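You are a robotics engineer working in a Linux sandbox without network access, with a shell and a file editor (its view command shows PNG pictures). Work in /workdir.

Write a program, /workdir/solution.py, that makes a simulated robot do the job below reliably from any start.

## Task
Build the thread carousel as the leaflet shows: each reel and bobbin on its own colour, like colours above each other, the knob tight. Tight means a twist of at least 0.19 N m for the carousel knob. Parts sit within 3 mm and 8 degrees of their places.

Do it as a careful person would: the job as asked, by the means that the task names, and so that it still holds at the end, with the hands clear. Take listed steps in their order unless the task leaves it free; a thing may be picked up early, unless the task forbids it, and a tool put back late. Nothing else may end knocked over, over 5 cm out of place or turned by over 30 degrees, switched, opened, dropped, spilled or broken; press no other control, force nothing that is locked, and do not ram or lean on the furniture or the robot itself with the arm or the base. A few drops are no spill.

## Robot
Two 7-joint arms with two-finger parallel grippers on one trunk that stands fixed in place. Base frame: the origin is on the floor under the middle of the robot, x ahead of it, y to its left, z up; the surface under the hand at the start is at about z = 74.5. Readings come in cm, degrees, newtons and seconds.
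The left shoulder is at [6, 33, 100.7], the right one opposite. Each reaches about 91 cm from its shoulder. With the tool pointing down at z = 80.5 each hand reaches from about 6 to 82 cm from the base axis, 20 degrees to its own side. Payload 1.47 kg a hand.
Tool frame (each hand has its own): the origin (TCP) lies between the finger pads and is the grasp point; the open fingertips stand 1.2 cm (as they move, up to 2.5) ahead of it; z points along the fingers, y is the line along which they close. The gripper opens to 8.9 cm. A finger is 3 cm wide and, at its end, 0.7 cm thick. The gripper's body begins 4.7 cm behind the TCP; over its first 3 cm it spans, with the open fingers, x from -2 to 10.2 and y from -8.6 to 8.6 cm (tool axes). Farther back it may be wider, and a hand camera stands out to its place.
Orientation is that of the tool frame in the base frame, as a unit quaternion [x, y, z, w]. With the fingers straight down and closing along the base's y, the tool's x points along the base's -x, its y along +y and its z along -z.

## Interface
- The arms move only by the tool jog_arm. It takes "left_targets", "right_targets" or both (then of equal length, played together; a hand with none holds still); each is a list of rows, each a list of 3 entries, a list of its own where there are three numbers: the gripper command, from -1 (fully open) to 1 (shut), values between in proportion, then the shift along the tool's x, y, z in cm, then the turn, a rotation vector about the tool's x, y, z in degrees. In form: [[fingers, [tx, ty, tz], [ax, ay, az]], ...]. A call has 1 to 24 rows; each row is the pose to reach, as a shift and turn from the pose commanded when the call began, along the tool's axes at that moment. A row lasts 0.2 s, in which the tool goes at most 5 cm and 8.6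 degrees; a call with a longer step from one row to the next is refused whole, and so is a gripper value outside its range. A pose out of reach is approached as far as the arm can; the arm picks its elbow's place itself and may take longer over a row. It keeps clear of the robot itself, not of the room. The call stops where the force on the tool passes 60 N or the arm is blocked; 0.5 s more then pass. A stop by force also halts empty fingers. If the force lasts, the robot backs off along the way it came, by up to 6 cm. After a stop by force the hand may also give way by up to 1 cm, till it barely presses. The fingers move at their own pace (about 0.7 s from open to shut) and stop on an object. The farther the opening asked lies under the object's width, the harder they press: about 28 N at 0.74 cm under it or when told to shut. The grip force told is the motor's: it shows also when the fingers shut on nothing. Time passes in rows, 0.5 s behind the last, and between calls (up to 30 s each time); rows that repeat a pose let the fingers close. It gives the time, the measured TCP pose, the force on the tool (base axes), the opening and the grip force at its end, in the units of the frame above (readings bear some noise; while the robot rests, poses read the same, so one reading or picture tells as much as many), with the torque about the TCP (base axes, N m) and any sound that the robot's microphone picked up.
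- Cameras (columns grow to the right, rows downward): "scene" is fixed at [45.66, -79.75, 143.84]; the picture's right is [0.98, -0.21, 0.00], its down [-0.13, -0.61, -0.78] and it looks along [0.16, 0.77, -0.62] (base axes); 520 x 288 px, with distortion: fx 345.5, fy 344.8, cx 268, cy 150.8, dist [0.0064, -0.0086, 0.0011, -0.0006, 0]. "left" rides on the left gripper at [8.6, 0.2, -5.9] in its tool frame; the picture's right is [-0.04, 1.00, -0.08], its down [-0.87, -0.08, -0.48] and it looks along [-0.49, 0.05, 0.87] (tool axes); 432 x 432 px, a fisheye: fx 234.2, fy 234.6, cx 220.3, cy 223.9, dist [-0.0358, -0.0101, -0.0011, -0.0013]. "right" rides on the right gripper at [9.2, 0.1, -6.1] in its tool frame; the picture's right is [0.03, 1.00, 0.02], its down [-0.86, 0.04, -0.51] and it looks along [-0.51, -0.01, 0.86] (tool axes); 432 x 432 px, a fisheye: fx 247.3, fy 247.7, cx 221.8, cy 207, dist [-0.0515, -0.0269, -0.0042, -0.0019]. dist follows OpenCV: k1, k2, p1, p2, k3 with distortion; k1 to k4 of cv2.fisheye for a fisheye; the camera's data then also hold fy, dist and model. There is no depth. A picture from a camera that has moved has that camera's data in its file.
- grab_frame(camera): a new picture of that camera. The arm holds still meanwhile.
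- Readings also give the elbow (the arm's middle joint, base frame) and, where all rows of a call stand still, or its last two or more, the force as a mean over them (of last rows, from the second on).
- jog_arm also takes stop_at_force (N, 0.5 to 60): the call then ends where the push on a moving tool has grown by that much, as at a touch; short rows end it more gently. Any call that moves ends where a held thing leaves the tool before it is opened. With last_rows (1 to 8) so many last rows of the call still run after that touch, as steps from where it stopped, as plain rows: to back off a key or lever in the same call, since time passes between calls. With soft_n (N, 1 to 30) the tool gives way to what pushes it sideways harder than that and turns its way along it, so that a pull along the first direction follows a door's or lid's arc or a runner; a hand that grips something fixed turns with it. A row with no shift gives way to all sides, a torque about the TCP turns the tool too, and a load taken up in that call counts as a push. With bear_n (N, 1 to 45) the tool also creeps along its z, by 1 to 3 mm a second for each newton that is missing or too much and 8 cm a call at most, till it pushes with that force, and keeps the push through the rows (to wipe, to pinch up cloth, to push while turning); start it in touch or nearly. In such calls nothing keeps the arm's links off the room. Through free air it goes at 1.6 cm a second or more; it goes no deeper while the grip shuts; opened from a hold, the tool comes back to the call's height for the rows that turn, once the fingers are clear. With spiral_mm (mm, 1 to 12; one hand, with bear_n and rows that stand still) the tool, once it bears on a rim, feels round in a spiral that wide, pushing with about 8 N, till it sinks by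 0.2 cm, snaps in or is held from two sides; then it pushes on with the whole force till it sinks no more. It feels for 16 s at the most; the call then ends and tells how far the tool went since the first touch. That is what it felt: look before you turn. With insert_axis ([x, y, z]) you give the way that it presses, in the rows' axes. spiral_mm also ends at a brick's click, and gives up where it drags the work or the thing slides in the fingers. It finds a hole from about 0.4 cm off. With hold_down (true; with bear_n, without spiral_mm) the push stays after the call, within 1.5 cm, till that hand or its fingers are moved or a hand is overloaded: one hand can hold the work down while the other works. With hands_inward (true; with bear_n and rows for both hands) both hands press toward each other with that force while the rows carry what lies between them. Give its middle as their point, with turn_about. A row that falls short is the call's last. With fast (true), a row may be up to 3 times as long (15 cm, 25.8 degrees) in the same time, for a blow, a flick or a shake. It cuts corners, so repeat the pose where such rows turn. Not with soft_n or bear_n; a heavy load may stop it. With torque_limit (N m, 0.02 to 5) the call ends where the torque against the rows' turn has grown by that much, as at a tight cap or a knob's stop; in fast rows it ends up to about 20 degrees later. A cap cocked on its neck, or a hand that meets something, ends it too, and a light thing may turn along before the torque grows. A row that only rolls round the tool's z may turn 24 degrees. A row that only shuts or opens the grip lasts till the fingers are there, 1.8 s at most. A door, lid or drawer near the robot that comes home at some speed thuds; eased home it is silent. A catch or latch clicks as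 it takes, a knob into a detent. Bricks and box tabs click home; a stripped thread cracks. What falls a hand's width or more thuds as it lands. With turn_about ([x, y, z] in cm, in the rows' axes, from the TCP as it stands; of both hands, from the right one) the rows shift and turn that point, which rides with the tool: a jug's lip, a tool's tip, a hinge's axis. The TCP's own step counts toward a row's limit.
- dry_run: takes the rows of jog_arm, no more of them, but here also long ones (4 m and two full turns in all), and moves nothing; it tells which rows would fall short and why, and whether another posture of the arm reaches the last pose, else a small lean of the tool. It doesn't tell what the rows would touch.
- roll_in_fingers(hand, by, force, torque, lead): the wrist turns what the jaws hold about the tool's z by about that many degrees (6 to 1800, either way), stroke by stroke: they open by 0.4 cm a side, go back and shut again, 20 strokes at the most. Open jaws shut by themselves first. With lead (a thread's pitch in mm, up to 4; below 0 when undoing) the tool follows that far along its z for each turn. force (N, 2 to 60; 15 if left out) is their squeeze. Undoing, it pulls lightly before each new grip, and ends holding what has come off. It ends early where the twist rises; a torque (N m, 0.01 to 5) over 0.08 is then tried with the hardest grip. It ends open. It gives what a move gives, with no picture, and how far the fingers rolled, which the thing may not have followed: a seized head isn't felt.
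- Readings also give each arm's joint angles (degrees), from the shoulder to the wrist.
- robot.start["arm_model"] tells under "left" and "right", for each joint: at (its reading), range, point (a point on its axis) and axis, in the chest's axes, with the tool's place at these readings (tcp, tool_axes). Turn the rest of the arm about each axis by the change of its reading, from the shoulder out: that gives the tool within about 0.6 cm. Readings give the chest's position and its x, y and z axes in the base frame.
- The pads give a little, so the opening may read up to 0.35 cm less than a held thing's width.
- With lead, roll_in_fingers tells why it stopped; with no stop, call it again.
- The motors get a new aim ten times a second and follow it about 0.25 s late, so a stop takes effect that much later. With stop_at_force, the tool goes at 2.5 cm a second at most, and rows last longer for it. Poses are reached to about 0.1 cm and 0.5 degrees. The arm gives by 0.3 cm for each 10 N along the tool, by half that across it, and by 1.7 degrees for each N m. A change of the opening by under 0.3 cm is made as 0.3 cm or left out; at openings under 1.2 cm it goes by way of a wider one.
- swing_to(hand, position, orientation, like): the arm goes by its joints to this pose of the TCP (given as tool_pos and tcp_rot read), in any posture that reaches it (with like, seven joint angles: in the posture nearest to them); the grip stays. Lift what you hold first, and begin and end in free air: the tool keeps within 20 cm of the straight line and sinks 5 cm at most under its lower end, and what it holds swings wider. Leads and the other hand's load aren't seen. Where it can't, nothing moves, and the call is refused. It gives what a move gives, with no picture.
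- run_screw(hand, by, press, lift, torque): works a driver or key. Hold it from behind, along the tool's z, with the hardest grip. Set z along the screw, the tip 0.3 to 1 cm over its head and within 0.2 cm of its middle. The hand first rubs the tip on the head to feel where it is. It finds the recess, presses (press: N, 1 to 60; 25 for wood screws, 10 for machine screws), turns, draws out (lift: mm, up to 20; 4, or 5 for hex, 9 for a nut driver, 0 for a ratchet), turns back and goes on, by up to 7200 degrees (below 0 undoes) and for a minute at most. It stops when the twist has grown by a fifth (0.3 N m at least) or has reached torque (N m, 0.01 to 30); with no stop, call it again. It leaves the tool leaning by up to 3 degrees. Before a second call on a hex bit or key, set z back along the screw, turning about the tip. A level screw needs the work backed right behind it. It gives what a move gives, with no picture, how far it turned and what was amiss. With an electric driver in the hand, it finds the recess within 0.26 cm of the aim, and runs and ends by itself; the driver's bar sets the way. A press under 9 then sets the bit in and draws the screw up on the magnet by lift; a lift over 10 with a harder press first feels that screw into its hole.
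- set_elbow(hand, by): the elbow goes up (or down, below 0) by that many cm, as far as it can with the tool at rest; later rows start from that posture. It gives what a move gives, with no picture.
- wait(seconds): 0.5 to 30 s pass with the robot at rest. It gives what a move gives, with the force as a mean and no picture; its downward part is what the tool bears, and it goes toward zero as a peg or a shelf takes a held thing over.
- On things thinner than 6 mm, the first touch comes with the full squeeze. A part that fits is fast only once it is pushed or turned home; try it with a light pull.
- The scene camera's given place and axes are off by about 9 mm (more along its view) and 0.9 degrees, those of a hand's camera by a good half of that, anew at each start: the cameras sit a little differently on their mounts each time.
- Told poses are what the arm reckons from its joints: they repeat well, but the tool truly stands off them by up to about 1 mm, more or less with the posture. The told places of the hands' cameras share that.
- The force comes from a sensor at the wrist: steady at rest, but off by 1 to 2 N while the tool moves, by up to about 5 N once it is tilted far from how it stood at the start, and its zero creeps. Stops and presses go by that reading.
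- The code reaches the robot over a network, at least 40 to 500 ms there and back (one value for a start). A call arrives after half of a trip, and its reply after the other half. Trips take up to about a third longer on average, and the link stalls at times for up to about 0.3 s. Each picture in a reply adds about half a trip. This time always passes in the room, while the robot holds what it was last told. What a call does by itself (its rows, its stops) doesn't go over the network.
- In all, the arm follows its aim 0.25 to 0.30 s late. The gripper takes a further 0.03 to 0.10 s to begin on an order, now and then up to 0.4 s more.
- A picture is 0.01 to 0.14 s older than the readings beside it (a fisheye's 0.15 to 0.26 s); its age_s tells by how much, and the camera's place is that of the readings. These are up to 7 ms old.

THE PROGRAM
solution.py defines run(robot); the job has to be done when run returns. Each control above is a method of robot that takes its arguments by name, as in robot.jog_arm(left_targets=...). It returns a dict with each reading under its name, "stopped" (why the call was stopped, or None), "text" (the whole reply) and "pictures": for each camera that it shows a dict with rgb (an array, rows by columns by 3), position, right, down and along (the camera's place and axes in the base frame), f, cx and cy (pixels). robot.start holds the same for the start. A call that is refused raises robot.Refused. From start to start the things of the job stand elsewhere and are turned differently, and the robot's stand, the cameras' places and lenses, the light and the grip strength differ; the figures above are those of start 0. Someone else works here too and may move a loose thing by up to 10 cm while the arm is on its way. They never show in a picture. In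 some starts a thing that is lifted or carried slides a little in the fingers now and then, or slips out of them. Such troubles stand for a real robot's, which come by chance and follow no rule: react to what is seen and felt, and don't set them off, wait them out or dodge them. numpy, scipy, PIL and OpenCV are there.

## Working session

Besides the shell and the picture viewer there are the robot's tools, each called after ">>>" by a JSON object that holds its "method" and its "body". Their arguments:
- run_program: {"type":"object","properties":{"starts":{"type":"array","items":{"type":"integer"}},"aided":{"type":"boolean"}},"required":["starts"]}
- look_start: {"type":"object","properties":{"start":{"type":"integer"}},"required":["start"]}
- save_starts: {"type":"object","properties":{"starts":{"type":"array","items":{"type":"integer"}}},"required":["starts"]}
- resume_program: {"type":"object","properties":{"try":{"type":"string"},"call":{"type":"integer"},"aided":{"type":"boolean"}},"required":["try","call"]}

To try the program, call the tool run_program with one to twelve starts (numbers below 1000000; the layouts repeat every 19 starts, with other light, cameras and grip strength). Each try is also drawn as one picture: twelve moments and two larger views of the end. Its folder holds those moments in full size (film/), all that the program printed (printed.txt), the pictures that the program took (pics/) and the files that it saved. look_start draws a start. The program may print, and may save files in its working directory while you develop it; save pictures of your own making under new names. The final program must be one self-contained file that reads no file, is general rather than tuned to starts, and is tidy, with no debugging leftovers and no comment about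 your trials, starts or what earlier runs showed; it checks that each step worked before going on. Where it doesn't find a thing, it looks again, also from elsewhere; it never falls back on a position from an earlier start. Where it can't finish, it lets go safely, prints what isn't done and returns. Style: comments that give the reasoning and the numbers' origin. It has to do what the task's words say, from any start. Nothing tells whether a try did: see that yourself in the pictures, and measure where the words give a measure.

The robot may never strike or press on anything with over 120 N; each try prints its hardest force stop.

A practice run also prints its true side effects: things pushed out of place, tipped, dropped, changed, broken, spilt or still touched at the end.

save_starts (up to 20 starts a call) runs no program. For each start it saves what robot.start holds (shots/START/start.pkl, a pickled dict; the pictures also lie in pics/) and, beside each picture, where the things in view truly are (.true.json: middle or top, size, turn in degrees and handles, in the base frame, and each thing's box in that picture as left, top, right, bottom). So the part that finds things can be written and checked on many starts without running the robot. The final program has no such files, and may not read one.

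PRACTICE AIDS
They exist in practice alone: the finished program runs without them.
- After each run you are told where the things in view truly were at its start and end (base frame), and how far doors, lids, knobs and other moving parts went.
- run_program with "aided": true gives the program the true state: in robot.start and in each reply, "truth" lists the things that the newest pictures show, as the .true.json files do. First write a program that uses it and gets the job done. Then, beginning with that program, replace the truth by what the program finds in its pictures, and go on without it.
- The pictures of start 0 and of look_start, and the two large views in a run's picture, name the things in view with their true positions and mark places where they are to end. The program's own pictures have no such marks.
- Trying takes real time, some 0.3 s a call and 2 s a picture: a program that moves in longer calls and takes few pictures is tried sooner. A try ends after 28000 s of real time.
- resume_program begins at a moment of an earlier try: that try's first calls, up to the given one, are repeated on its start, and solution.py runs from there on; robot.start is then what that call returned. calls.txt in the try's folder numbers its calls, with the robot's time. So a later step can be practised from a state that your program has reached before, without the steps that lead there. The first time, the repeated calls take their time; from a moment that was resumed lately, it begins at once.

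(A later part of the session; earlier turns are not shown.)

>>> {"method": "run_program", "body": {"starts": [48,49,50,51,52,53,54,55]}}

```text
start 48: the program ran to its end; ended at 885 s after 368 calls; force stops 0; side effects: none; picture: runs/023_start48/film.png
truly, at the start (base frame, cm): carousel base middle [57.1, -1.2, 82.3], turned 157.0 degrees; orange cotton reel middle [56.2, 21.5, 77.7], turned -8.0 degrees; orange machine bobbin middle [52.5, 27.6, 76.1], turned -95.0 degrees; red cotton reel middle [73.5, 34.8, 76.9], turned 73.0 degrees; red machine bobbin middle [46.3, 23.7, 76.1], turned -132.0 degrees; yellow cotton reel middle [73.2, 12.3, 76.9], turned -106.0 degrees; yellow machine bobbin middle [67.4, 30.5, 76.1], turned -161.0 degrees; blue cotton reel middle [63.2, 32.6, 77.7], turned 105.0 degrees; blue machine bobbin middle [45.1, 28.6, 76.1], turned 96.0 degrees; green cotton reel middle [57.3, 27.4, 77.7], turned 9.0 degrees; green machine bobbin middle [47.3, 18.4, 76.1], turned -68.0 degrees; purple cotton reel middle [57.0, 34.5, 77.7], turned 137.0 degrees; purple machine bobbin middle [48.9, 29.4, 76.1], turned 56.0 degrees; black cotton reel middle [53.8, 38.8, 76.9], turned -22.0 degrees; black machine bobbin middle [53.6, 18.8, 76.1], turned -158.0 degrees; wooden spacer middle [59.2, 16.9, 79.3], turned -103.0 degrees
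truly, at the end (base frame, cm): carousel base middle [45.0, -2.2, 82.3], turned 142.0 degrees; orange machine bobbin middle [47.7, 1.2, 85.1], turned 12.0 degrees; red cotton reel middle [43.7, 3.3, 78.5], turned -80.0 degrees; red machine bobbin middle [43.9, 2.0, 85.1], turned -95.0 degrees; yellow cotton reel middle [39.9, 0.1, 78.5], turned -113.0 degrees; yellow machine bobbin middle [41.0, -0.4, 85.1], turned 174.0 degrees; blue cotton reel middle [40.0, -4.7, 78.5], turned 52.0 degrees; blue machine bobbin middle [41.0, -4.2, 85.1], turned -119.0 degrees; green cotton reel middle [43.8, -7.7, 78.5], turned 21.0 degrees; green machine bobbin middle [44.1, -6.6, 85.1], turned -179.0 degrees; purple cotton reel middle [48.5, -6.6, 78.5], turned -28.0 degrees; purple machine bobbin middle [47.8, -5.7, 85.1], turned 33.0 degrees; black cotton reel middle [50.6, -2.2, 78.5], turned -16.0 degrees; black machine bobbin middle [49.4, -2.2, 85.1], turned -66.0 degrees; bobbin deck middle [45.0, -2.3, 85.1], turned 142.0 degrees; brass dish middle [45.0, -2.3, 86.9], turned 45.0 degrees
The carousel is built.
real 1498 cpu 96

start 49: the program ran to its end; ended at 1009 s after 383 calls; force stops 0; side effects: none; picture: runs/023_start49/film.png
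truly, at the start (base frame, cm): carousel base middle [59.8, 5.8, 83.1], turned -168.0 degrees; red cotton reel middle [75.3, 43.5, 77.7], turned -53.0 degrees; red machine bobbin middle [55.0, 22.0, 76.8], turned -77.0 degrees; green cotton reel middle [70.0, 19.6, 78.4], turned 103.0 degrees; green machine bobbin middle [57.2, 28.5, 76.8], turned -170.0 degrees; yellow cotton reel middle [63.4, 34.4, 78.4], turned -12.0 degrees; yellow machine bobbin middle [52.1, 34.2, 76.8], turned 64.0 degrees; blue cotton reel middle [47.0, 39.5, 77.7], turned -82.0 degrees; blue machine bobbin middle [68.6, 37.4, 76.8], turned 149.0 degrees; orange cotton reel middle [61.6, 28.1, 78.4], turned -104.0 degrees; orange machine bobbin middle [76.4, 28.1, 76.1], turned 52.0 degrees; purple cotton reel middle [65.8, 27.2, 78.4], turned -23.0 degrees; purple machine bobbin middle [51.9, 27.8, 76.8], turned -93.0 degrees; black cotton reel middle [74.5, 37.8, 77.7], turned -122.0 degrees; black machine bobbin middle [56.8, 33.9, 76.8], turned -52.0 degrees; wooden spacer middle [77.7, 20.1, 79.3], turned 162.0 degrees
truly, at the end (base frame, cm): carousel base middle [47.2, 0.5, 83.1], turned -168.0 degrees; red cotton reel middle [46.1, 6.0, 79.2], turned -113.0 degrees; red machine bobbin middle [46.4, 4.8, 85.8], turned -2.0 degrees; green machine bobbin middle [43.3, 2.5, 85.8], turned -93.0 degrees; yellow cotton reel middle [42.1, -1.8, 79.2], turned -56.0 degrees; yellow machine bobbin middle [43.2, -1.3, 85.8], turned 102.0 degrees; blue cotton reel middle [45.9, -5.0, 79.2], turned -106.0 degrees; blue machine bobbin middle [46.1, -3.8, 85.8], turned -7.0 degrees; orange cotton reel middle [50.6, -4.0, 79.2], turned -158.0 degrees; orange machine bobbin middle [49.9,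 -3.0, 85.8], turned 151.0 degrees; purple cotton reel middle [52.9, 0.3, 79.2], turned 92.0 degrees; purple machine bobbin middle [51.6, 0.3, 85.8], turned -41.0 degrees; black cotton reel middle [50.9, 4.8, 79.2], turned 103.0 degrees; black machine bobbin middle [50.1, 3.8, 85.8], turned -71.0 degrees; wooden spacer middle [47.2, 0.5, 80.8], turned 158.0 degrees; bobbin deck middle [47.2, 0.5, 85.8], turned -169.0 degrees
The yellow bobbin: it slipped out
The carousel is built.
real 1751 cpu 98

start 50: the program ran to its end; ended at 1086 s after 401 calls; force stops 0; side effects: none; picture: runs/023_start50/film.png
truly, at the start (base frame, cm): carousel base middle [65.0, -6.2, 82.9], turned -97.0 degrees; orange cotton reel middle [75.2, 10.3, 78.1], turned 148.0 degrees; orange machine bobbin middle [56.9, 16.9, 75.7], turned -79.0 degrees; green cotton reel middle [83.1, 21.0, 78.1], turned 136.0 degrees; green machine bobbin middle [60.9, 17.8, 76.5], turned -168.0 degrees; yellow cotton reel middle [84.5, 4.6, 77.3], turned 88.0 degrees; yellow machine bobbin middle [62.2, 23.0, 76.5], turned 0.0 degrees; purple cotton reel middle [76.4, 17.4, 78.1], turned -112.0 degrees; purple machine bobbin middle [65.0, 26.8, 76.5], turned -136.0 degrees; red cotton reel middle [66.9, 34.0, 77.3], turned -137.0 degrees; red machine bobbin middle [76.8, 25.6, 76.5], turned 22.0 degrees; blue cotton reel middle [66.4, 16.0, 78.1], turned 64.0 degrees; blue machine bobbin middle [57.7, 23.7, 75.7], turned 105.0 degrees; black cotton reel middle [85.2, 12.5, 77.3], turned -66.0 degrees; black machine bobbin middle [70.5, 22.8, 76.5], turned -77.0 degrees; wooden spacer middle [70.9, 8.0, 79.8], turned -34.0 degrees
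truly, at the end (base frame, cm): carousel base middle [46.7, -1.4, 82.9], turned -127.0 degrees; orange cotton reel middle [42.1, 2.0, 78.9], turned 30.0 degrees; orange machine bobbin middle [43.1, 1.4, 85.7], turned 40.0 degrees; green cotton reel middle [41.1, -2.9, 78.9], turned 46.0 degrees; green machine bobbin middle [42.3, -2.4, 85.7], turned 97.0 degrees; yellow cotton reel middle [44.3, -6.7, 78.9], turned -60.0 degrees; yellow machine bobbin middle [44.7, -5.5, 85.7], turned 124.0 degrees; purple cotton reel middle [49.4, -6.6, 78.9], turned 5.0 degrees; purple machine bobbin middle [48.7, -5.5, 85.7], turned -76.0 degrees; red cotton reel middle [52.4, -2.5, 78.9], turned -82.0 degrees; red machine bobbin middle [51.1, -2.3, 85.7], turned -11.0 degrees; blue cotton reel middle [51.2, 2.3, 78.9], turned 43.0 degrees; blue machine bobbin middle [50.2, 1.5, 85.7], turned 132.0 degrees; black cotton reel middle [46.6, 4.3, 78.9], turned 16.0 degrees; black machine bobbin middle [46.6, 3.1, 85.7], turned 57.0 degrees; wooden spacer middle [46.7, -1.4, 80.6], turned -30.0 degrees
The green bobbin: it is no longer there
The carousel is built.
real 1845 cpu 97

start 51: the program ran to its end; ended at 1066 s after 376 calls; force stops 0; side effects: none; picture: runs/023_start51/film.png
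truly, at the start (base frame, cm): carousel base middle [55.4, -1.8, 81.8], turned 90.0 degrees; orange cotton reel middle [57.9, 30.7, 77.2], turned 106.0 degrees; orange machine bobbin middle [51.8, 30.5, 75.6], turned -62.0 degrees; green cotton reel middle [60.6, 21.0, 77.2], turned 124.0 degrees; green machine bobbin middle [46.5, 30.4, 75.6], turned 174.0 degrees; yellow cotton reel middle [69.5, 8.6, 76.5], turned 25.0 degrees; yellow machine bobbin middle [62.7, 13.7, 75.6], turned -32.0 degrees; blue cotton reel middle [53.0, 16.5, 77.2], turned -93.0 degrees; blue machine bobbin middle [43.5, 24.9, 74.8], turned 113.0 degrees; purple cotton reel middle [61.8, 27.5, 77.2], turned 171.0 degrees; purple machine bobbin middle [51.4, 21.5, 75.6], turned 114.0 degrees; red cotton reel middle [71.9, 23.9, 76.5], turned -47.0 degrees; red machine bobbin middle [57.2, 27.8, 75.6], turned 88.0 degrees; black cotton reel middle [71.8, 16.7, 75.7], turned 107.0 degrees; black machine bobbin middle [48.2, 20.8, 75.6], turned 160.0 degrees; wooden spacer middle [65.0, 32.0, 78.8], turned -118.0 degrees
truly, at the end (base frame, cm): 
The carousel is built.
real 1944 cpu 100

start 52: the program ran to its end; ended at 987 s after 386 calls; force stops 1, the hardest at 60 N; side effects: none; picture: runs/023_start52/film.png
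truly, at the start (base frame, cm): carousel base middle [57.9, -7.5, 81.9], turned -166.0 degrees; blue cotton reel middle [77.0, 5.9, 76.6], turned 18.0 degrees; blue machine bobbin middle [50.4, 28.1, 75.0], turned -132.0 degrees; green cotton reel middle [67.3, 19.3, 77.3], turned 108.0 degrees; green machine bobbin middle [60.7, 17.3, 75.7], turned 59.0 degrees; yellow cotton reel middle [75.1, 25.6, 77.3], turned 2.0 degrees; yellow machine bobbin middle [57.6, 21.8, 75.7], turned 17.0 degrees; red cotton reel middle [73.2, 21.0, 77.3], turned 64.0 degrees; red machine bobbin middle [56.1, 14.6, 75.7], turned 152.0 degrees; orange cotton reel middle [70.8, 16.7, 77.3], turned -54.0 degrees; orange machine bobbin middle [77.6, 19.0, 75.0], turned -160.0 degrees; purple cotton reel middle [66.9, 25.7, 77.3], turned -72.0 degrees; purple machine bobbin middle [59.1, 29.1, 75.7], turned 142.0 degrees; black cotton reel middle [64.5, 15.1, 77.3], turned 74.0 degrees; black machine bobbin middle [54.5, 20.5, 75.7], turned -5.0 degrees; wooden spacer middle [49.4, 13.6, 78.2], turned 25.0 degrees
truly, at the end (base frame, cm): carousel base middle [45.7, -3.2, 81.9], turned -161.0 degrees; blue machine bobbin middle [44.3, 0.9, 84.7], turned -2.0 degrees; green cotton reel middle [40.5, -1.4, 78.1], turned -6.0 degrees; green machine bobbin middle [41.5, -1.6, 84.7], turned -73.0 degrees; yellow cotton reel middle [40.9, -6.1, 78.1], turned 13.0 degrees; yellow machine bobbin middle [41.9, -5.4, 84.7], turned -115.0 degrees; red cotton reel middle [45.0, -8.8, 78.1], turned 127.0 degrees; red machine bobbin middle [45.0, -7.6, 84.7], turned -96.0 degrees; orange cotton reel middle [49.6, -7.2, 78.1], turned 96.0 degrees; orange machine bobbin middle [48.7, -6.4, 84.7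], turned -160.0 degrees; purple cotton reel middle [51.2, -2.7, 78.1], turned 12.0 degrees; purple machine bobbin middle [50.1, -2.9, 84.7], turned 147.0 degrees; black cotton reel middle [48.7, 1.4, 78.1], turned 62.0 degrees; black machine bobbin middle [48.2, 0.4, 84.7], turned 133.0 degrees; wooden spacer middle [45.7, -3.3, 79.7], turned 25.0 degrees; bobbin deck middle [45.7, -3.2, 84.6], turned -162.0 degrees
The green bobbin: it is no longer there
The carousel is built.
real 1771 cpu 108

start 53: the program ran to its end; ended at 991 s after 372 calls; force stops 0; side effects: none; picture: runs/023_start53/film.png
truly, at the start (base frame, cm): carousel base middle [66.0, 4.8, 82.8], turned 105.0 degrees; orange cotton reel middle [59.4, 38.2, 78.3], turned 92.0 degrees; orange machine bobbin middle [74.7, 21.0, 75.9], turned 21.0 degrees; red cotton reel middle [69.3, 39.6, 78.3], turned 60.0 degrees; red machine bobbin middle [54.9, 27.4, 76.7], turned -110.0 degrees; yellow cotton reel middle [46.0, 40.5, 77.5], turned 170.0 degrees; yellow machine bobbin middle [50.9, 34.7, 76.7], turned -110.0 degrees; purple cotton reel middle [60.1, 27.1, 78.3], turned 114.0 degrees; purple machine bobbin middle [55.7, 37.5, 76.7], turned 137.0 degrees; green cotton reel middle [58.0, 33.2, 78.3], turned -100.0 degrees; green machine bobbin middle [51.0, 38.3, 76.7], turned -43.0 degrees; blue cotton reel middle [59.6, 21.2, 78.3], turned 1.0 degrees; blue machine bobbin middle [48.5, 21.6, 76.7], turned -132.0 degrees; black cotton reel middle [72.2, 30.1, 77.5], turned 88.0 degrees; black machine bobbin middle [49.3, 23.5, 76.7], turned -122.0 degrees; wooden spacer middle [73.3, 35.0, 79.1], turned 22.0 degrees
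truly, at the end (base frame, cm): carousel base middle [47.5, 0.3, 82.8], turned -32.0 degrees; orange cotton reel middle [44.5, -4.3, 79.0], turned -47.0 degrees; orange machine bobbin middle [45.3, -3.4, 85.5], turned 153.0 degrees; red cotton reel middle [49.3, -4.9, 79.0], turned -33.0 degrees; red machine bobbin middle [49.1, -3.8, 85.5], turned -159.0 degrees; yellow cotton reel middle [52.7, -1.5, 79.0], turned 156.0 degrees; yellow machine bobbin middle [51.6, -1.1, 85.5], turned -33.0 degrees; purple cotton reel middle [52.2, 3.3, 79.0], turned 179.0 degrees; purple machine bobbin middle [51.2, 2.6, 85.5], turned -32.0 degrees; green cotton reel middle [48.2, 5.8, 79.0], turned -75.0 degrees; green machine bobbin middle [48.1, 4.7, 85.5], turned -22.0 degrees; blue cotton reel middle [43.6, 4.3, 79.0], turned -86.0 degrees; blue machine bobbin middle [44.4, 3.5, 85.5], turned 101.0 degrees; black cotton reel middle [42.0, -0.2, 79.0], turned -97.0 degrees; black machine bobbin middle [43.2, -0.2, 85.5], turned -21.0 degrees; wooden spacer middle [47.5, 0.3, 80.6], turned -117.0 degrees
The purple reel: it is no longer there
The carousel is built.
real 1848 cpu 100

start 54: the program ran to its end; ended at 931 s after 373 calls; force stops 0; side effects: none; picture: runs/023_start54/film.png
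truly, at the start (base frame, cm): carousel base middle [58.0, -0.2, 81.3], turned 143.0 degrees; orange cotton reel middle [63.5, 29.5, 76.8], turned 145.0 degrees; orange machine bobbin middle [58.1, 29.5, 75.2], turned -70.0 degrees; green cotton reel middle [60.0, 23.9, 76.8], turned 175.0 degrees; green machine bobbin middle [54.7, 24.8, 75.2], turned -102.0 degrees; yellow cotton reel middle [67.7, 25.4, 76.8], turned -58.0 degrees; yellow machine bobbin middle [57.4, 34.1, 75.2], turned -158.0 degrees; blue cotton reel middle [77.2, 35.3, 76.0], turned 134.0 degrees; blue machine bobbin middle [48.7, 18.5, 74.5], turned 121.0 degrees; purple cotton reel middle [73.1, 20.2, 76.8], turned 9.0 degrees; purple machine bobbin middle [60.5, 38.4, 74.5], turned -83.0 degrees; red cotton reel middle [78.2, 30.0, 75.3], turned 90.0 degrees; red machine bobbin middle [55.9, 17.3, 75.2], turned 170.0 degrees; black cotton reel middle [64.8, 33.8, 76.8], turned 90.0 degrees; black machine bobbin middle [54.9, 28.9, 75.2], turned -33.0 degrees; wooden spacer middle [62.3, 17.4, 78.3], turned 53.0 degrees
truly, at the end (base frame, cm): 
The carousel is built.
real 1737 cpu 93

start 55: the program ran to its end; ended at 2315 s after 1084 calls; force stops 0; side effects: tc right was pushed out of place; picture: runs/023_start55/film.png
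truly, at the start (base frame, cm): carousel base middle [73.4, -9.3, 83.1], turned 102.0 degrees; red cotton reel middle [58.6, 26.6, 77.7], turned 0.0 degrees; red machine bobbin middle [71.6, 12.1, 76.8], turned 7.0 degrees; orange cotton reel middle [76.4, 29.7, 78.5], turned 76.0 degrees; orange machine bobbin middle [66.8, 15.8, 76.8], turned -66.0 degrees; yellow cotton reel middle [86.5, 17.5, 77.7], turned -111.0 degrees; yellow machine bobbin middle [72.2, 26.7, 76.8], turned 156.0 degrees; green cotton reel middle [75.7, 15.5, 78.5], turned 5.0 degrees; green machine bobbin middle [64.3, 21.4, 76.8], turned 173.0 degrees; blue cotton reel middle [58.2, 14.8, 77.7], turned 13.0 degrees; blue machine bobbin middle [64.5, 29.1, 76.8], turned 83.0 degrees; purple cotton reel middle [75.8, 23.7, 78.5], turned 140.0 degrees; purple machine bobbin middle [67.8, 32.0, 76.8], turned 83.0 degrees; black cotton reel middle [83.7, 25.3, 78.5], turned 85.0 degrees; black machine bobbin middle [70.7, 22.3, 76.8], turned -77.0 degrees; wooden spacer middle [85.7, 8.6, 79.3], turned 50.0 degrees
truly, at the end (base frame, cm): carousel base middle [45.4, -0.5, 83.6], turned 37.0 degrees; red cotton reel middle [48.9, -5.2, 79.9], turned 18.0 degrees; red machine bobbin middle [71.6, 12.1, 76.8], turned 7.0 degrees; orange cotton reel middle [51.1, -0.7, 79.7], turned 39.0 degrees; orange machine bobbin middle [66.8, 15.8, 76.8], turned -66.0 degrees; yellow cotton reel middle [49.0, 3.7, 79.4], turned -12.0 degrees; yellow machine bobbin middle [72.2, 26.7, 76.8], turned 156.0 degrees; green cotton reel middle [44.3, 4.9, 79.3], turned -21.0 degrees; green machine bobbin middle [64.3, 21.4, 76.8], turned 173.0 degrees; blue cotton reel middle [40.3, 1.9, 79.5], turned -139.0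 degrees; blue machine bobbin middle [64.5, 29.1, 76.8], turned 83.0 degrees; purple cotton reel middle [40.3, -3.0, 79.8], turned 101.0 degrees; purple machine bobbin middle [67.8, 32.0, 76.8], turned 83.0 degrees; black cotton reel middle [44.0, -6.2, 80.0], turned 157.0 degrees; black machine bobbin middle [70.7, 22.3, 76.8], turned -77.0 degrees; wooden spacer middle [45.3, -0.6, 81.3], turned 22.0 degrees
The orange reel: it slipped out
The black reel: it does not go on
The black reel: it slipped out
The black reel: the carousel was not seen
The black reel: the carousel was not seen
The black reel: the carousel was not seen
The black reel: the carousel was not seen
The orange reel: it slipped out
The orange reel: the carousel was not seen
The orange reel: the carousel was not seen
The deck: it is no longer there
The deck: the carousel was not found
The deck: it was not found
The deck: it was not found
The deck: it was not found
The deck: it was not found
The deck: it was not found
The deck: it was not found
The deck: it was not found
The deck: it was not found
The deck: it was not found
The deck: it was not found
The deck: it was not found
Stopped: the deck could not be fitted.
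Not fitted: deck, red bobbin, orange bobbin, yellow bobbin, green bobbin, blue bobbin, purple bobbin, black bobbin, dish, cushion, knob.
real 3437 cpu 158
```

```bash
cd /workdir && ls && python sm.py 023_start55 | head -120
```

```text
__pycache__
dev
lg.sh
mk.sh
pics
runs
shots
sm.py
solution.py
src
start0
view
023_start55 2315s: 58 swing | 105 down spacer | 119 soft spacer | 120 spiral spacer [0.01,0.24,-4.21] | 122 soft spacer | 123 spiral spacer [-0.02,0.28,-3.17] | 129 soft spacer | 130 spiral spacer [-0.16,0.59,-6.3] | 132 soft spacer | 134 spiral spacer [-0.17,-0.12,-5.14] | 139 swing | 151 soft red reel | 152 spiral red reel [-0.15,-0.2,-0.14] | 154 soft red reel | 157 weak red reel is_s 0.21 | 171 soft blue reel | 172 spiral blue reel [-0.4,0.27,-2.85] | 187 soft purple reel | 189 spiral purple reel [-0.04,0.07,-1.16] | 191 soft purple reel | 192 spiral purple reel [-0.03,0.01,-0.04] | 198 soft purple reel | 200 spiral purple reel [-0.05,0.05,-0.12] | 203 weak purple reel is_s 0.41 | 209!The orange reel: it slipped out | 239 down black reel | 253 soft black reel | 254 spiral black reel [-0.53,0.05,-0.1] | 255 soft black reel | 256 spiral black reel [-0.09,-0.1,-0.02] | 262 soft black reel | 263 spiral black reel [-0.47,-0.02,-2.89] | 265 soft black reel | 266 spiral black reel [-0.45,0.15,-0.11] | 269 weak base inse 0.37 | 276 soft black reel | 277 spiral black reel [-0.25,0.33,-2.9] | 279 soft black reel | 280 spiral black reel [0.12,-0.06,-0.01] | 281!The black reel: it does not go on
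```

```bash
cd /workdir && cat src/g_job.py
```

```text
# ---------------------------------------------------------------------------
# The job
# ---------------------------------------------------------------------------

# Camera places from which each hand sees every bit of its half of the table at least twice.
LOOKOUTS = {"left": [(76, 10), (78, 32), (63, 22), (62, 40), (48, 36), (48, 14)],
            "right": [(74, -22), (75, -40), (60, -44), (45, -40), (45, -22), (60, -24), (56, -6)]}
MIDDLE_LOOKOUTS = [(38, -12), (38, 10), (54, 12), (56, -12), (70, -10), (68, 6)]
# The hand's roll and lean, the camera's height, and how far the base lies to one side in the picture.
CALIBRATION_VIEWS = [(130, 0, 26.5, 0), (55, 25, 29, 0), (0, 45, 31, 0), (0, 30, 30, -17),
                     (0, 30, 30, 17), (0, 15, 39, 0), (-55, 25, 29, 0), (-130, 0, 26.5, 0)]
TIGHT = 0.26        # N m: the task's 0.19 and a margin for the wrist sensor's noise
PITCH = 1.25        # mm: the post's 0.8 cm thread is an M8


def need(condition, trouble):
    if not condition:
        raise Trouble(trouble)
    return condition


class Job:
    def __init__(self, robot):
        state = dict(robot.start)
        self.left, self.right = self.arms = [Arm(robot, side, state) for side in ("left", "right")]
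        self.scene = Scene()
        self.last_seen = {}                             # where to look first for a part that is gone
        self.lost = set()                               # parts that a search did not turn up
        self.failed = {name: [] for name in NAMES}      # headings at which a grasp went wrong
        self.tight = False

    # -- Getting about ------------------------------------------------------

    def travel(self, arm, p, axes, settle=2):
        """Straight up, over all that is in the way, and straight down. Only one hand is over the work."""
        for other in self.arms:
            if other is not arm and not other.parked:
                self.park(other)
        arm.parked = False
        for _ in range(2):
            if arm.cramped or (arm.tangled and not arm.held):
                self.untangle(arm)
            stopped = self.fly(arm, p, axes, settle)
            if not arm.cramped:
                break
        need(not stopped, f"the way was blocked: {stopped}")

    def fly(self, arm, p, axes, settle):
        scene, start = self.scene, (arm.tcp, arm.axes)
        way = [start] + arm.line(start, (p, axes), 3.2, unwind=True)
        if scene.base:
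            points = scene.obstacles(arm.held and arm.held.name)
            heights = np.array([max(q[2], scene.safe_height(arm, q, a, points)) for q, a in way])
        else:
            heights = np.array([max(q[2], scene.table + POST_TOP + 5) for q, _ in way])
        steps = np.arange(len(way))
        way = [start] + [(at_height(q, (heights - 2.3 * np.abs(steps - k)).max()), a) for k, (q, a) in enumerate(way)] + [(p, axes)]
        poses = [(arm.within_reach(q, a), a) for one, two in zip(way, way[1:]) for q, a in arm.line(one, two)]
        stopped = arm.play(poses + poses[-1:] * settle)
        need(arm.holds or not arm.held, "it slipped out")
        return stopped

    def untangle(self, arm):
        """Swing back to the plain posture, so high that the hand clears the post however it turns on the way."""
        p = np.array([46.0, 18.0 * arm.sign, self.scene.table + 34])
        axes = tool_axes(arm.outward(p) + np.clip(arm.roll(arm.tcp, arm.axes), -120, 120))
        self.fly(arm, p, axes, 0)
        arm.cramped = False
        # A swing that would stray too far is refused; then it is tried in two halves.
        for share in (1.0, 0.5, 1.0):
            like = (1 - share) * arm.read("joint angles") + share * arm.plain_posture(p, axes)
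            with suppress(Trouble):
                arm.call("swing_to", hand=arm.side, position=p.tolist(), like=like.tolist(),
                         orientation=Rotation.from_matrix(axes).as_quat().tolist())
                if share == 1.0:
                    return

    def park(self, arm):
        p = np.array([30.0, 46.0 * arm.sign, self.scene.table + 30])
        self.fly(arm, p, tool_axes(arm.outward(p) + np.clip(arm.roll(arm.tcp, arm.axes), -130, 130)), 0)
        arm.parked = True

    def look_from(self, arm, xy, height, heading=None, lean=None):
        """A picture with the camera this high over a place. At a lean of 32 degrees it looks straight
        down; near the shoulder that would put the hand in line with the forearm, where the wrist flips."""
        eye = at_height(xy, self.scene.table + height)
        lean = np.clip(gap(eye, arm.shoulder) - 28, 10, 32) if lean is None else lean
        axes = tool_axes(arm.outward(eye) if heading is None else heading, lean)
        self.travel(arm, arm.within_reach(eye - axes @ arm.mount.eye, axes), axes)
        return arm.look()

    # -- Finding things -----------------------------------------------------

    def spot_base(self, view):
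        middle = view.eye + view.R[:, 2] * 20
        plate = find_plate(BASE, 1.0, Sweep([view], middle - 32, middle + 32), [self.scene.table + PLATE["base"]], 0.12)
        return plate if plate and plate.score > 0.6 else None

    def calibrate(self, arm):
        """Look at the empty base from eight sides. That gives the camera's error on its mount,
        the table's height and the kit's scale."""
        scene = self.scene
        base = scene.base
        for lookout in [(62, -4)] + MIDDLE_LOOKOUTS[::-1]:
            base = base or self.spot_base(self.look_from(arm, lookout, 36))
            side = 1 if arm.roll(arm.tcp, arm.axes) > 0 else -1
            seen = []
            for roll, lean, height, aside in CALIBRATION_VIEWS:
                if base:
                    heading = arm.outward(base.p) + side * roll
                    place = base.p + level(heading) * height * np.tan(np.radians(24 - lean)) + aside * level(heading + 90)
                    view = self.look_from(arm, place, height, heading, lean)
                    plate = self.spot_base(view)
                    seen += [(view, plate)] if plate else []
                    base = plate or base
            if len(seen) < 6:
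                base = None
            elif gap(seen[0][1].p, base.p) < 4:
                views, plates = zip(*seen)
                base, misfit = calibrate(views, plates)
                # Views of a base that stood still agree within 0.1 cm.
                if misfit.max() < 0.15:
                    scene.measured(base, views)
                    return list(views)
                arm.mount.correct(np.zeros(6))
        raise Trouble("the base was not found")

    def scan(self, arm, lookouts, wanted):
        """Look down from these places for the wanted parts, and for any that are no longer where they were."""
        scene = self.scene
        arm.asked_opening = OPEN
        views = [self.look_from(arm, lookout, 29.5) for lookout in lookouts]
        sweep = Sweep(views, np.min(lookouts, axis=0) - 16, np.max(lookouts, axis=0) + 16)
        wanted = list(wanted)
        for name, thing in list(scene.loose.items()):
            if sum(gap(view.eye, thing.p) < 18 for view in views) > 1 and match(thing, views, scene.things(name))[0] < 0.25:
                wanted.append(name)
                self.forget(name)
        if (DECK, None) in wanted:
            wanted.remove((DECK, None))
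            deck = find_plate(DECK, scene.scale, sweep, scene.table + PLATE["deck"] + np.array([0, BOARD]), 0.05)
            if deck and deck.score > 0.55:
                scene.loose[deck.name] = count_from(scene.colours, deck, views)
        places = resting_places(sweep, scene.table, scene.things(), any(name in self.last_seen for name in wanted))
        scene.loose.update(find_parts(wanted, scene.scale, sweep, places, scene.things()))
        return sweep

    def survey(self):
        scene, views = self.scene, []
        for arm, shapes in ((self.right, (DECK, DISH, CUSHION, KNOB)), (self.left, (SPACER, REEL, BOBBIN))):
            views += self.calibrate(arm)
            sweep = self.scan(arm, LOOKOUTS[arm.side], [name for name in NAMES if name[0] in shapes])
            views += sweep.views
            board = find_board(sweep, scene.table + BOARD, scene.things())
            if board:
                scene.boards.append(board)
                if REEL in shapes:
                    board.add_pegs(scene.scale)
        scene.map_table(views)
        for name in NAMES:
            if name not in scene.loose:
                with suppress(Trouble):
                    self.search(name)

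    def forget(self, name):
        self.last_seen[name] = self.scene.loose.pop(name).p

    def doubt(self, name, trouble):
        """The part is not as it was believed to be, so it has to be looked for anew."""
        self.forget(name)
        raise Trouble(trouble)

    def nearest_arm(self, p):
        return min(self.arms, key=lambda arm: gap(p, arm.shoulder) + 12 * arm.parked)

    def search(self, name):
        """First round the place where the part was last, then all over the table."""
        rounds = [(arm, LOOKOUTS[arm.side]) for arm in self.arms] + [(self.right, MIDDLE_LOOKOUTS)]
        if name in self.last_seen:
            p = self.last_seen[name]
            rounds.sort(key=lambda r: gap(np.mean(r[1], axis=0), p[:2]))
            rounds.insert(0, (self.nearest_arm(p), p[:2] + 9 * level(np.array([45.0, 135, 225, 315]))[:, :2]))
        for arm, lookouts in rounds:
            self.scan(arm, lookouts, [name])
            if name in self.scene.loose:
                self.lost.discard(name)
                return
        self.lost.add(name)
        raise Trouble("it was not found")

    def locate(self, arm, views):
        """Bring the carousel's place up to date; tells whether it was about where it was believed to be."""
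        scene = self.scene
        plate = scene.plate
        seen = track(plate, views, scene.things(plate.name))
        known = seen.score > 0.5
        if not known:
            seen = refind_plate(plate, views[-1:], ())
            need(seen.score > 0.35, "the carousel was not seen")
            seen = count_from(scene.colours, seen, views[-1:])
        scene.move_carousel(seen)
        return known

    def look_at_carousel(self, arm):
        p = self.scene.base.p
        for aside in (0, 90, -90):
            with suppress(Trouble):
                view = self.look_from(arm, p + (8 if aside else 2) * level(arm.outward(p) + aside), 31)
                self.locate(arm, [view])
                return view
        raise Trouble("the carousel was not found")

    def is_seated(self, arm, name):
        """Whether the part shows on its seat, from where the hand is or else from above."""
        scene = self.scene
        for look in (arm.look, lambda: self.look_at_carousel(arm)):
            view = look()
            plate = track(scene.plate, [view], scene.things(scene.plate.name))
            if plate.score > 0.5:
                scene.move_carousel(plate)
            if track(scene.seat(name), [view], scene.things(name), 0.2).score > 0.35:
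                return True
        return False

    # -- Handling -----------------------------------------------------------

    def draw_base_near(self):
        """Where the base starts, no hand reaches over its post with the fingers down. It weighs
        more than a hand may carry, so it is slid, held low on the post so that it can't tip."""
        scene = self.scene
        for _ in range(5):
            base, spot = scene.base, scene.work_spot(self.arms)
            if gap(spot, base.p) < 3:
                return
            arm = self.nearest_arm(base.p)
            heading = arm.outward((spot + base.p) / 2)
            axes = tool_axes(heading, 45)
            p = base.along(7.0) - 1.1 * axes[:, 2]
            arm.asked_opening = 5.0
            try:
                self.travel(arm, p - 9 * axes[:, 2], axes)
                if not self.locate(arm, [arm.look()]):
                    continue
                p = scene.base.along(7.0) - 1.1 * axes[:, 2]
                need(not arm.move(p, axes, stop_at_force=8), "the hand met the post")
                arm.jaws(0)
                need(0.6 < arm.opening < 1.7, "the jaws missed the post")
                # Bearing a part of its weight makes it slide easily.
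                arm.move(p + 0.25 * UP, axes)
                arm.move(p + 0.25 * UP + spot - scene.base.p, axes, step=1.5)
                arm.move(at_height(arm.tcp, p[2]), axes)
                scene.move_carousel(scene.plate.posed(scene.plate.p + at_height(arm.tcp - p, 0)))
            except Trouble as trouble:
                print(f"Base: {trouble}")
            arm.jaws(5.0)
            arm.move(arm.tcp - 7 * axes[:, 2], settle=0)
            self.look_at_carousel(arm)

    def best_grasp(self, name):
        """The better hand for a part, and its grasp."""
        part = self.scene.settled(self.scene.loose[name])
        grasps = [(arm, self.scene.grasp(arm, part, self.failed[name])) for arm in self.arms if gap(part.p, arm.shoulder) < 90]
        return min([(arm, (grasp[0] + 2.5 * arm.parked + 0.01 * gap(part.p, arm.shoulder), *grasp[1:])) for arm, grasp in grasps if grasp],
                   key=lambda choice: choice[1][0], default=None)

    def see_part(self, name, views):
        scene = self.scene
        part = track(scene.loose[name], views, scene.things(name))
        if part.score < (0.3 if part.tilt < 40 else 0.2):
            self.doubt(name, "it is no longer there")
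        scene.loose[name] = part
        return part

    def pick(self, name):
        scene = self.scene
        part = scene.loose[name] = scene.settled(scene.loose[name])
        arm, (_, p, axes, opening) = need(self.best_grasp(name), "there is no room for the fingers")
        offset, width = p - part.p, part.across(axes[:, 1])
        arm.asked_opening = opening
        self.travel(arm, at_height(p, max(p[2] + 4, scene.table + 9)), axes)
        views = [arm.look()]
        part = self.see_part(name, views)
        self.failed[name].append(split_axes(axes)[0])
        if arm.lower(part.p + offset, axes):
            arm.move(arm.tcp + 0.15 * UP)
            if arm.tcp[2] - (part.p + offset)[2] > 0.4 * DEPTH[part.shape]:
                self.doubt(name, "the fingers met something")
            offset = arm.tcp - part.p
        views.append(arm.look())
        self.see_part(name, views[1:])
        scene.loose[name] = part
        part = self.see_part(name, views)
        if norm(part.p + offset - arm.tcp) > 0.25:
            arm.move(part.p + offset, axes, step=0.2, stop_at_force=4)
        arm.jaws(width - 1.2)
        if abs(arm.opening - width) > 0.35:
            arm.jaws(opening)
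            self.doubt(name, "the jaws missed it")
        # The jaws centre the part and set it square between them.
        self.failed[name].clear()
        arm.load = scene.loose.pop(name)
        held, square = arm.held, [1, 0, 1] if width == part.width else [0, 1, 0]
        arm.held = held.posed(held.p * [1, 0, 1], swing(held.axis, unit(held.axis * square)) @ held.R)
        return arm

    def see_load(self, arm, view):
        """Measure how the part sits in the jaws: it may have slid or swung between them."""
        need(arm.holds, "it slipped out")
        part, axes = arm.load, arm.axes
        turns = (0.5, 2, 4) if part.shape is DECK else (0.01,) * 3

        def best_pose(shifts, angles):
            guesses = [best_shift(part.posed(part.p, turn(angle * axes[:, 1]) @ part.R), [view], (), shifts @ axes.T)
                       for angle in angles]
            best = guesses[np.argmax([guess.score for guess in guesses] - 0.004 * np.abs(angles))]
            return fit(best, [view], slack=(0.1, 0.1, 0.001) + turns, frame=axes, reaches=(1.5,) * 3)

        # One picture confuses depth with distance, so a large slide is believed only on clear evidence.
        near = best_pose(grid(span(0.4, 0.05), span(0.1, 0.05), [0]), span(8 * (part.shape in (SPACER, REEL)), 2))
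        far = best_pose(grid(span(1.0, 0.1), [0], span(1.0, 0.1)), span(30, 5))
        arm.load = far if far.score > near.score + 0.2 else near

    def let_go(self, arm, opening, rise):
        arm.jaws(opening)
        arm.held = None
        arm.move(arm.within_reach(arm.tcp + rise * UP, arm.axes), step=2.0, settle=2)

    def set_down(self, arm):
        scene = self.scene
        pose = need(scene.setting_down(arm), "there is no room to set it down")
        self.travel(arm, pose[1] + 4 * UP, pose[2])
        self.see_load(arm, arm.look())
        _, p, axes, opening = scene.setting_down(arm, [(0, arm.load.p)]) or pose
        arm.lower(p - 0.4 * UP, axes, force=3)
        need(arm.holds, "it slipped out")
        part = arm.load
        self.let_go(arm, opening, 4)
        drop = part.surface()[:, 2].min() - scene.table
        scene.loose[part.name] = scene.settled(part.posed(part.p - drop * UP), 35)

    def insert(self, arm):
        """Line the part's bore up with its pin, both seen by the same camera, and lower it."""
        scene, shape = self.scene, arm.held.shape
        pin = scene.base.along(PIN.get(shape, POST_TOP))[2]

        def over_pin(pose, height):
            _, p, axes, _ = pose
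            return p + (pin + height - (p + axes @ arm.held.p)[2] + arm.held.height / 2) * UP, axes

        pose, views = scene.seating(arm), []
        for _ in range(6):
            need(pose and arm.held.axis[2] < -0.96, "it sits askew in the jaws")
            p, axes = over_pin(pose, 1.2 if views else 5.0)
            if views and not arm.cramped and norm(p - arm.tcp) < 12 and norm(rotvec_of(axes @ arm.axes.T)) < 20:
                arm.move(p, axes, step=2.0, settle=2)
            else:
                # The deck would hide the base from the camera, so its first look is from beside.
                self.travel(arm, p - (8 if shape is DECK else 0) * axes[:, 0], axes)
                views = []
            views = views[:1] + [arm.look()]
            self.see_load(arm, views[-1])
            views[-1].load = arm.load
            if not self.locate(arm, views):
                views = []
            pose = scene.seating(arm, [0.0]) or scene.seating(arm)
            if pose and len(views) > 1 and norm(over_pin(pose, 1.2)[0] - arm.tcp) < 0.7 and norm(rotvec_of(pose[2] @ arm.axes.T)) < 8:
                if not arm.move(*over_pin(pose, 0.5)) and self.push_home(arm, pose[1], pose[2]):
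                    return
                arm.move(at_height(arm.tcp, over_pin(pose, 1.2)[0][2]), step=1.0)
        raise Trouble("it does not go on")

    def push_home(self, arm, p, axes):
        """Lower the part onto its seat. Where it catches, press it gently with a hand that gives
        way; where it has landed on the pin or on the post's shoulder, feel for the way in."""
        height = np.inf
        for way in ({"soft_n": 2}, {"spiral_mm": 3}) * 2:
            if arm.tcp[2] < height - 0.1 and arm.tcp[2] > p[2] + 0.5:
                arm.lower(p - 0.2 * UP, axes, slowly=20)
            if self.is_home(arm, p):
                return True
            height = arm.tcp[2]
            arm.press(5, **way)
            p = at_height(arm.tcp, p[2])
        return self.is_home(arm, p)

    def is_home(self, arm, p):
        """The knob sinks too little to go by its height: it is on if it resists a pull after a short turn.
        The arm's give turns the pull into about 10 N, half the carousel's weight."""
        need(arm.holds, "it slipped out")
        if arm.held.shape is not KNOB:
            return arm.tcp[2] < p[2] + 0.5
        axes = arm.axes
        arm.move(arm.tcp, turn(-20 * UP) @ axes, bear_n=4)
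        height = arm.tcp[2]
        arm.move(arm.tcp + 0.7 * UP, step=0.2, settle=2)
        caught = arm.tcp[2] < height + 0.2 and arm.read("ft_force")[2] < -3
        arm.move(arm.tcp - 0.4 * UP, None if caught else axes)
        return caught

    def tighten(self, arm):
        """The knob takes five to six turns; a call makes two or three."""
        if not arm.holds:
            arm.jaws(arm.held.width + 1.5)
            arm.lower(arm.tcp + self.scene.seat(arm.held.name).p + SHORT[KNOB][0] * UP - arm.load.p)
        entry = arm.tcp[2]
        for _ in range(5):
            stopped = arm.call("roll_in_fingers", hand=arm.side, by=1800, torque=TIGHT, lead=PITCH)
            need(arm.holds, "it came off the post")
            if stopped:
                break
        if arm.tcp[2] > entry - 0.2:
            arm.call("roll_in_fingers", hand=arm.side, by=-1080, lead=-PITCH)
            raise Trouble("it jammed at the start of the thread")
        self.tight = "torque asked" in (stopped or "")
        # The base itself turns at about 0.3 N m, on a slick table sooner. Pressing on it holds it better.
        for _ in range(0 if self.tight else 6):
            arm.jaws(arm.held.width + 1.5)
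            arm.play(arm.line((arm.tcp, arm.axes), (arm.tcp, tool_axes(arm.outward(arm.tcp) + 30)), unwind=True))
            arm.jaws(0)
            arm.play([(arm.tcp, turn(-angle * UP) @ arm.axes) for angle in range(0, 72, 3)], bear_n=12, torque_limit=TIGHT)
            if abs(arm.read("torque")[2]) > 0.9 * TIGHT:
                self.tight = True
                break

    def fit_part(self, name):
        scene = self.scene
        arm = self.pick(name)
        if arm.held.axis[2] > -0.97 or not scene.seating(arm):
            self.set_down(arm)
            return
        opening = arm.held.width + 0.7
        try:
            self.insert(arm)
        except Trouble:
            # What slips out right over its pin may have slid down it.
            if arm.holds or gap(arm.load.p, scene.seat(name).p) > 1:
                raise
        if name[0] is KNOB:
            self.tighten(arm)
        self.last_seen[name] = arm.load.p
        self.let_go(arm, opening, 4)
        need(self.tight or self.is_seated(arm, name), "it is not on its seat")
        if name[0] is DECK:
            scene.deck = scene.seat(name)
        scene.fitted.append(name)

    def make_room(self, name):
        """No hand fits round a part: put its nearest neighbour aside."""
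        loose = self.scene.loose
        for other in sorted(loose, key=lambda other: gap(loose[other].p, loose[name].p))[1:]:
            if gap(loose[other].p, loose[name].p) < loose[other].radius + 6 and self.best_grasp(other):
                return self.set_down(self.pick(other))
        self.doubt(name, "there is no room for the fingers")

    def recover(self):
        """After a trouble: stand what is still held on the table, and note where anything fell."""
        for arm in self.arms:
            for _ in range(3):
                if arm.holds:
                    try:
                        self.set_down(arm)
                    except Trouble as trouble:
                        print(f"Setting down: {trouble}")
            if arm.held:
                self.last_seen[arm.held.name] = arm.load.p
                if arm.holds:
                    arm.lower(at_height(arm.tcp, self.scene.table), slowly=30, force=3)
                    self.let_go(arm, arm.held_width + 1.5, 4)
                arm.held = None

    def easiest(self, names, attempts):
        """Parts that are easy to take go first and make room round the others. One that has
        just gone astray is looked for at once, since it may lie in the way."""
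        def cost(name):
            if name not in self.scene.loose:
                return 100 if name in self.lost else -100
            choice = self.best_grasp(name)
            return (choice[1][0] + 20 * (self.scene.loose[name].tilt > 40) if choice else 100) + attempts[name]

        return min(names, key=cost) if len(names) > 1 else names[0]

    def build(self):
        for step in STEPS:
            attempts = dict.fromkeys(step, 0)
            while names := [name for name in step if name not in self.scene.fitted]:
                name = self.easiest(names, attempts)
                attempts[name] += 1
                need(attempts[name] <= 14, f"the {title(name)} could not be fitted")
                try:
                    if name not in self.scene.loose:
                        self.search(name)
                    elif self.best_grasp(name):
                        self.fit_part(name)
                    else:
                        self.make_room(name)
                except Trouble as trouble:
                    print(f"The {title(name)}: {trouble}")
                    self.recover()


def run(robot):
    job = Job(robot)
    try:
        job.survey()
        job.draw_base_near()
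        job.build()
    except Trouble as trouble:
        print(f"Stopped: {trouble}.")
        with suppress(Trouble):
            job.recover()
    for arm in job.arms:
        if not arm.parked:
            with suppress(Trouble):
                job.park(arm)
    missing = [title(name) for name in NAMES if name not in job.scene.fitted]
    print(f"Not fitted: {', '.join(missing)}." if missing else "The carousel is built." if job.tight else "The knob is not tight.")
```

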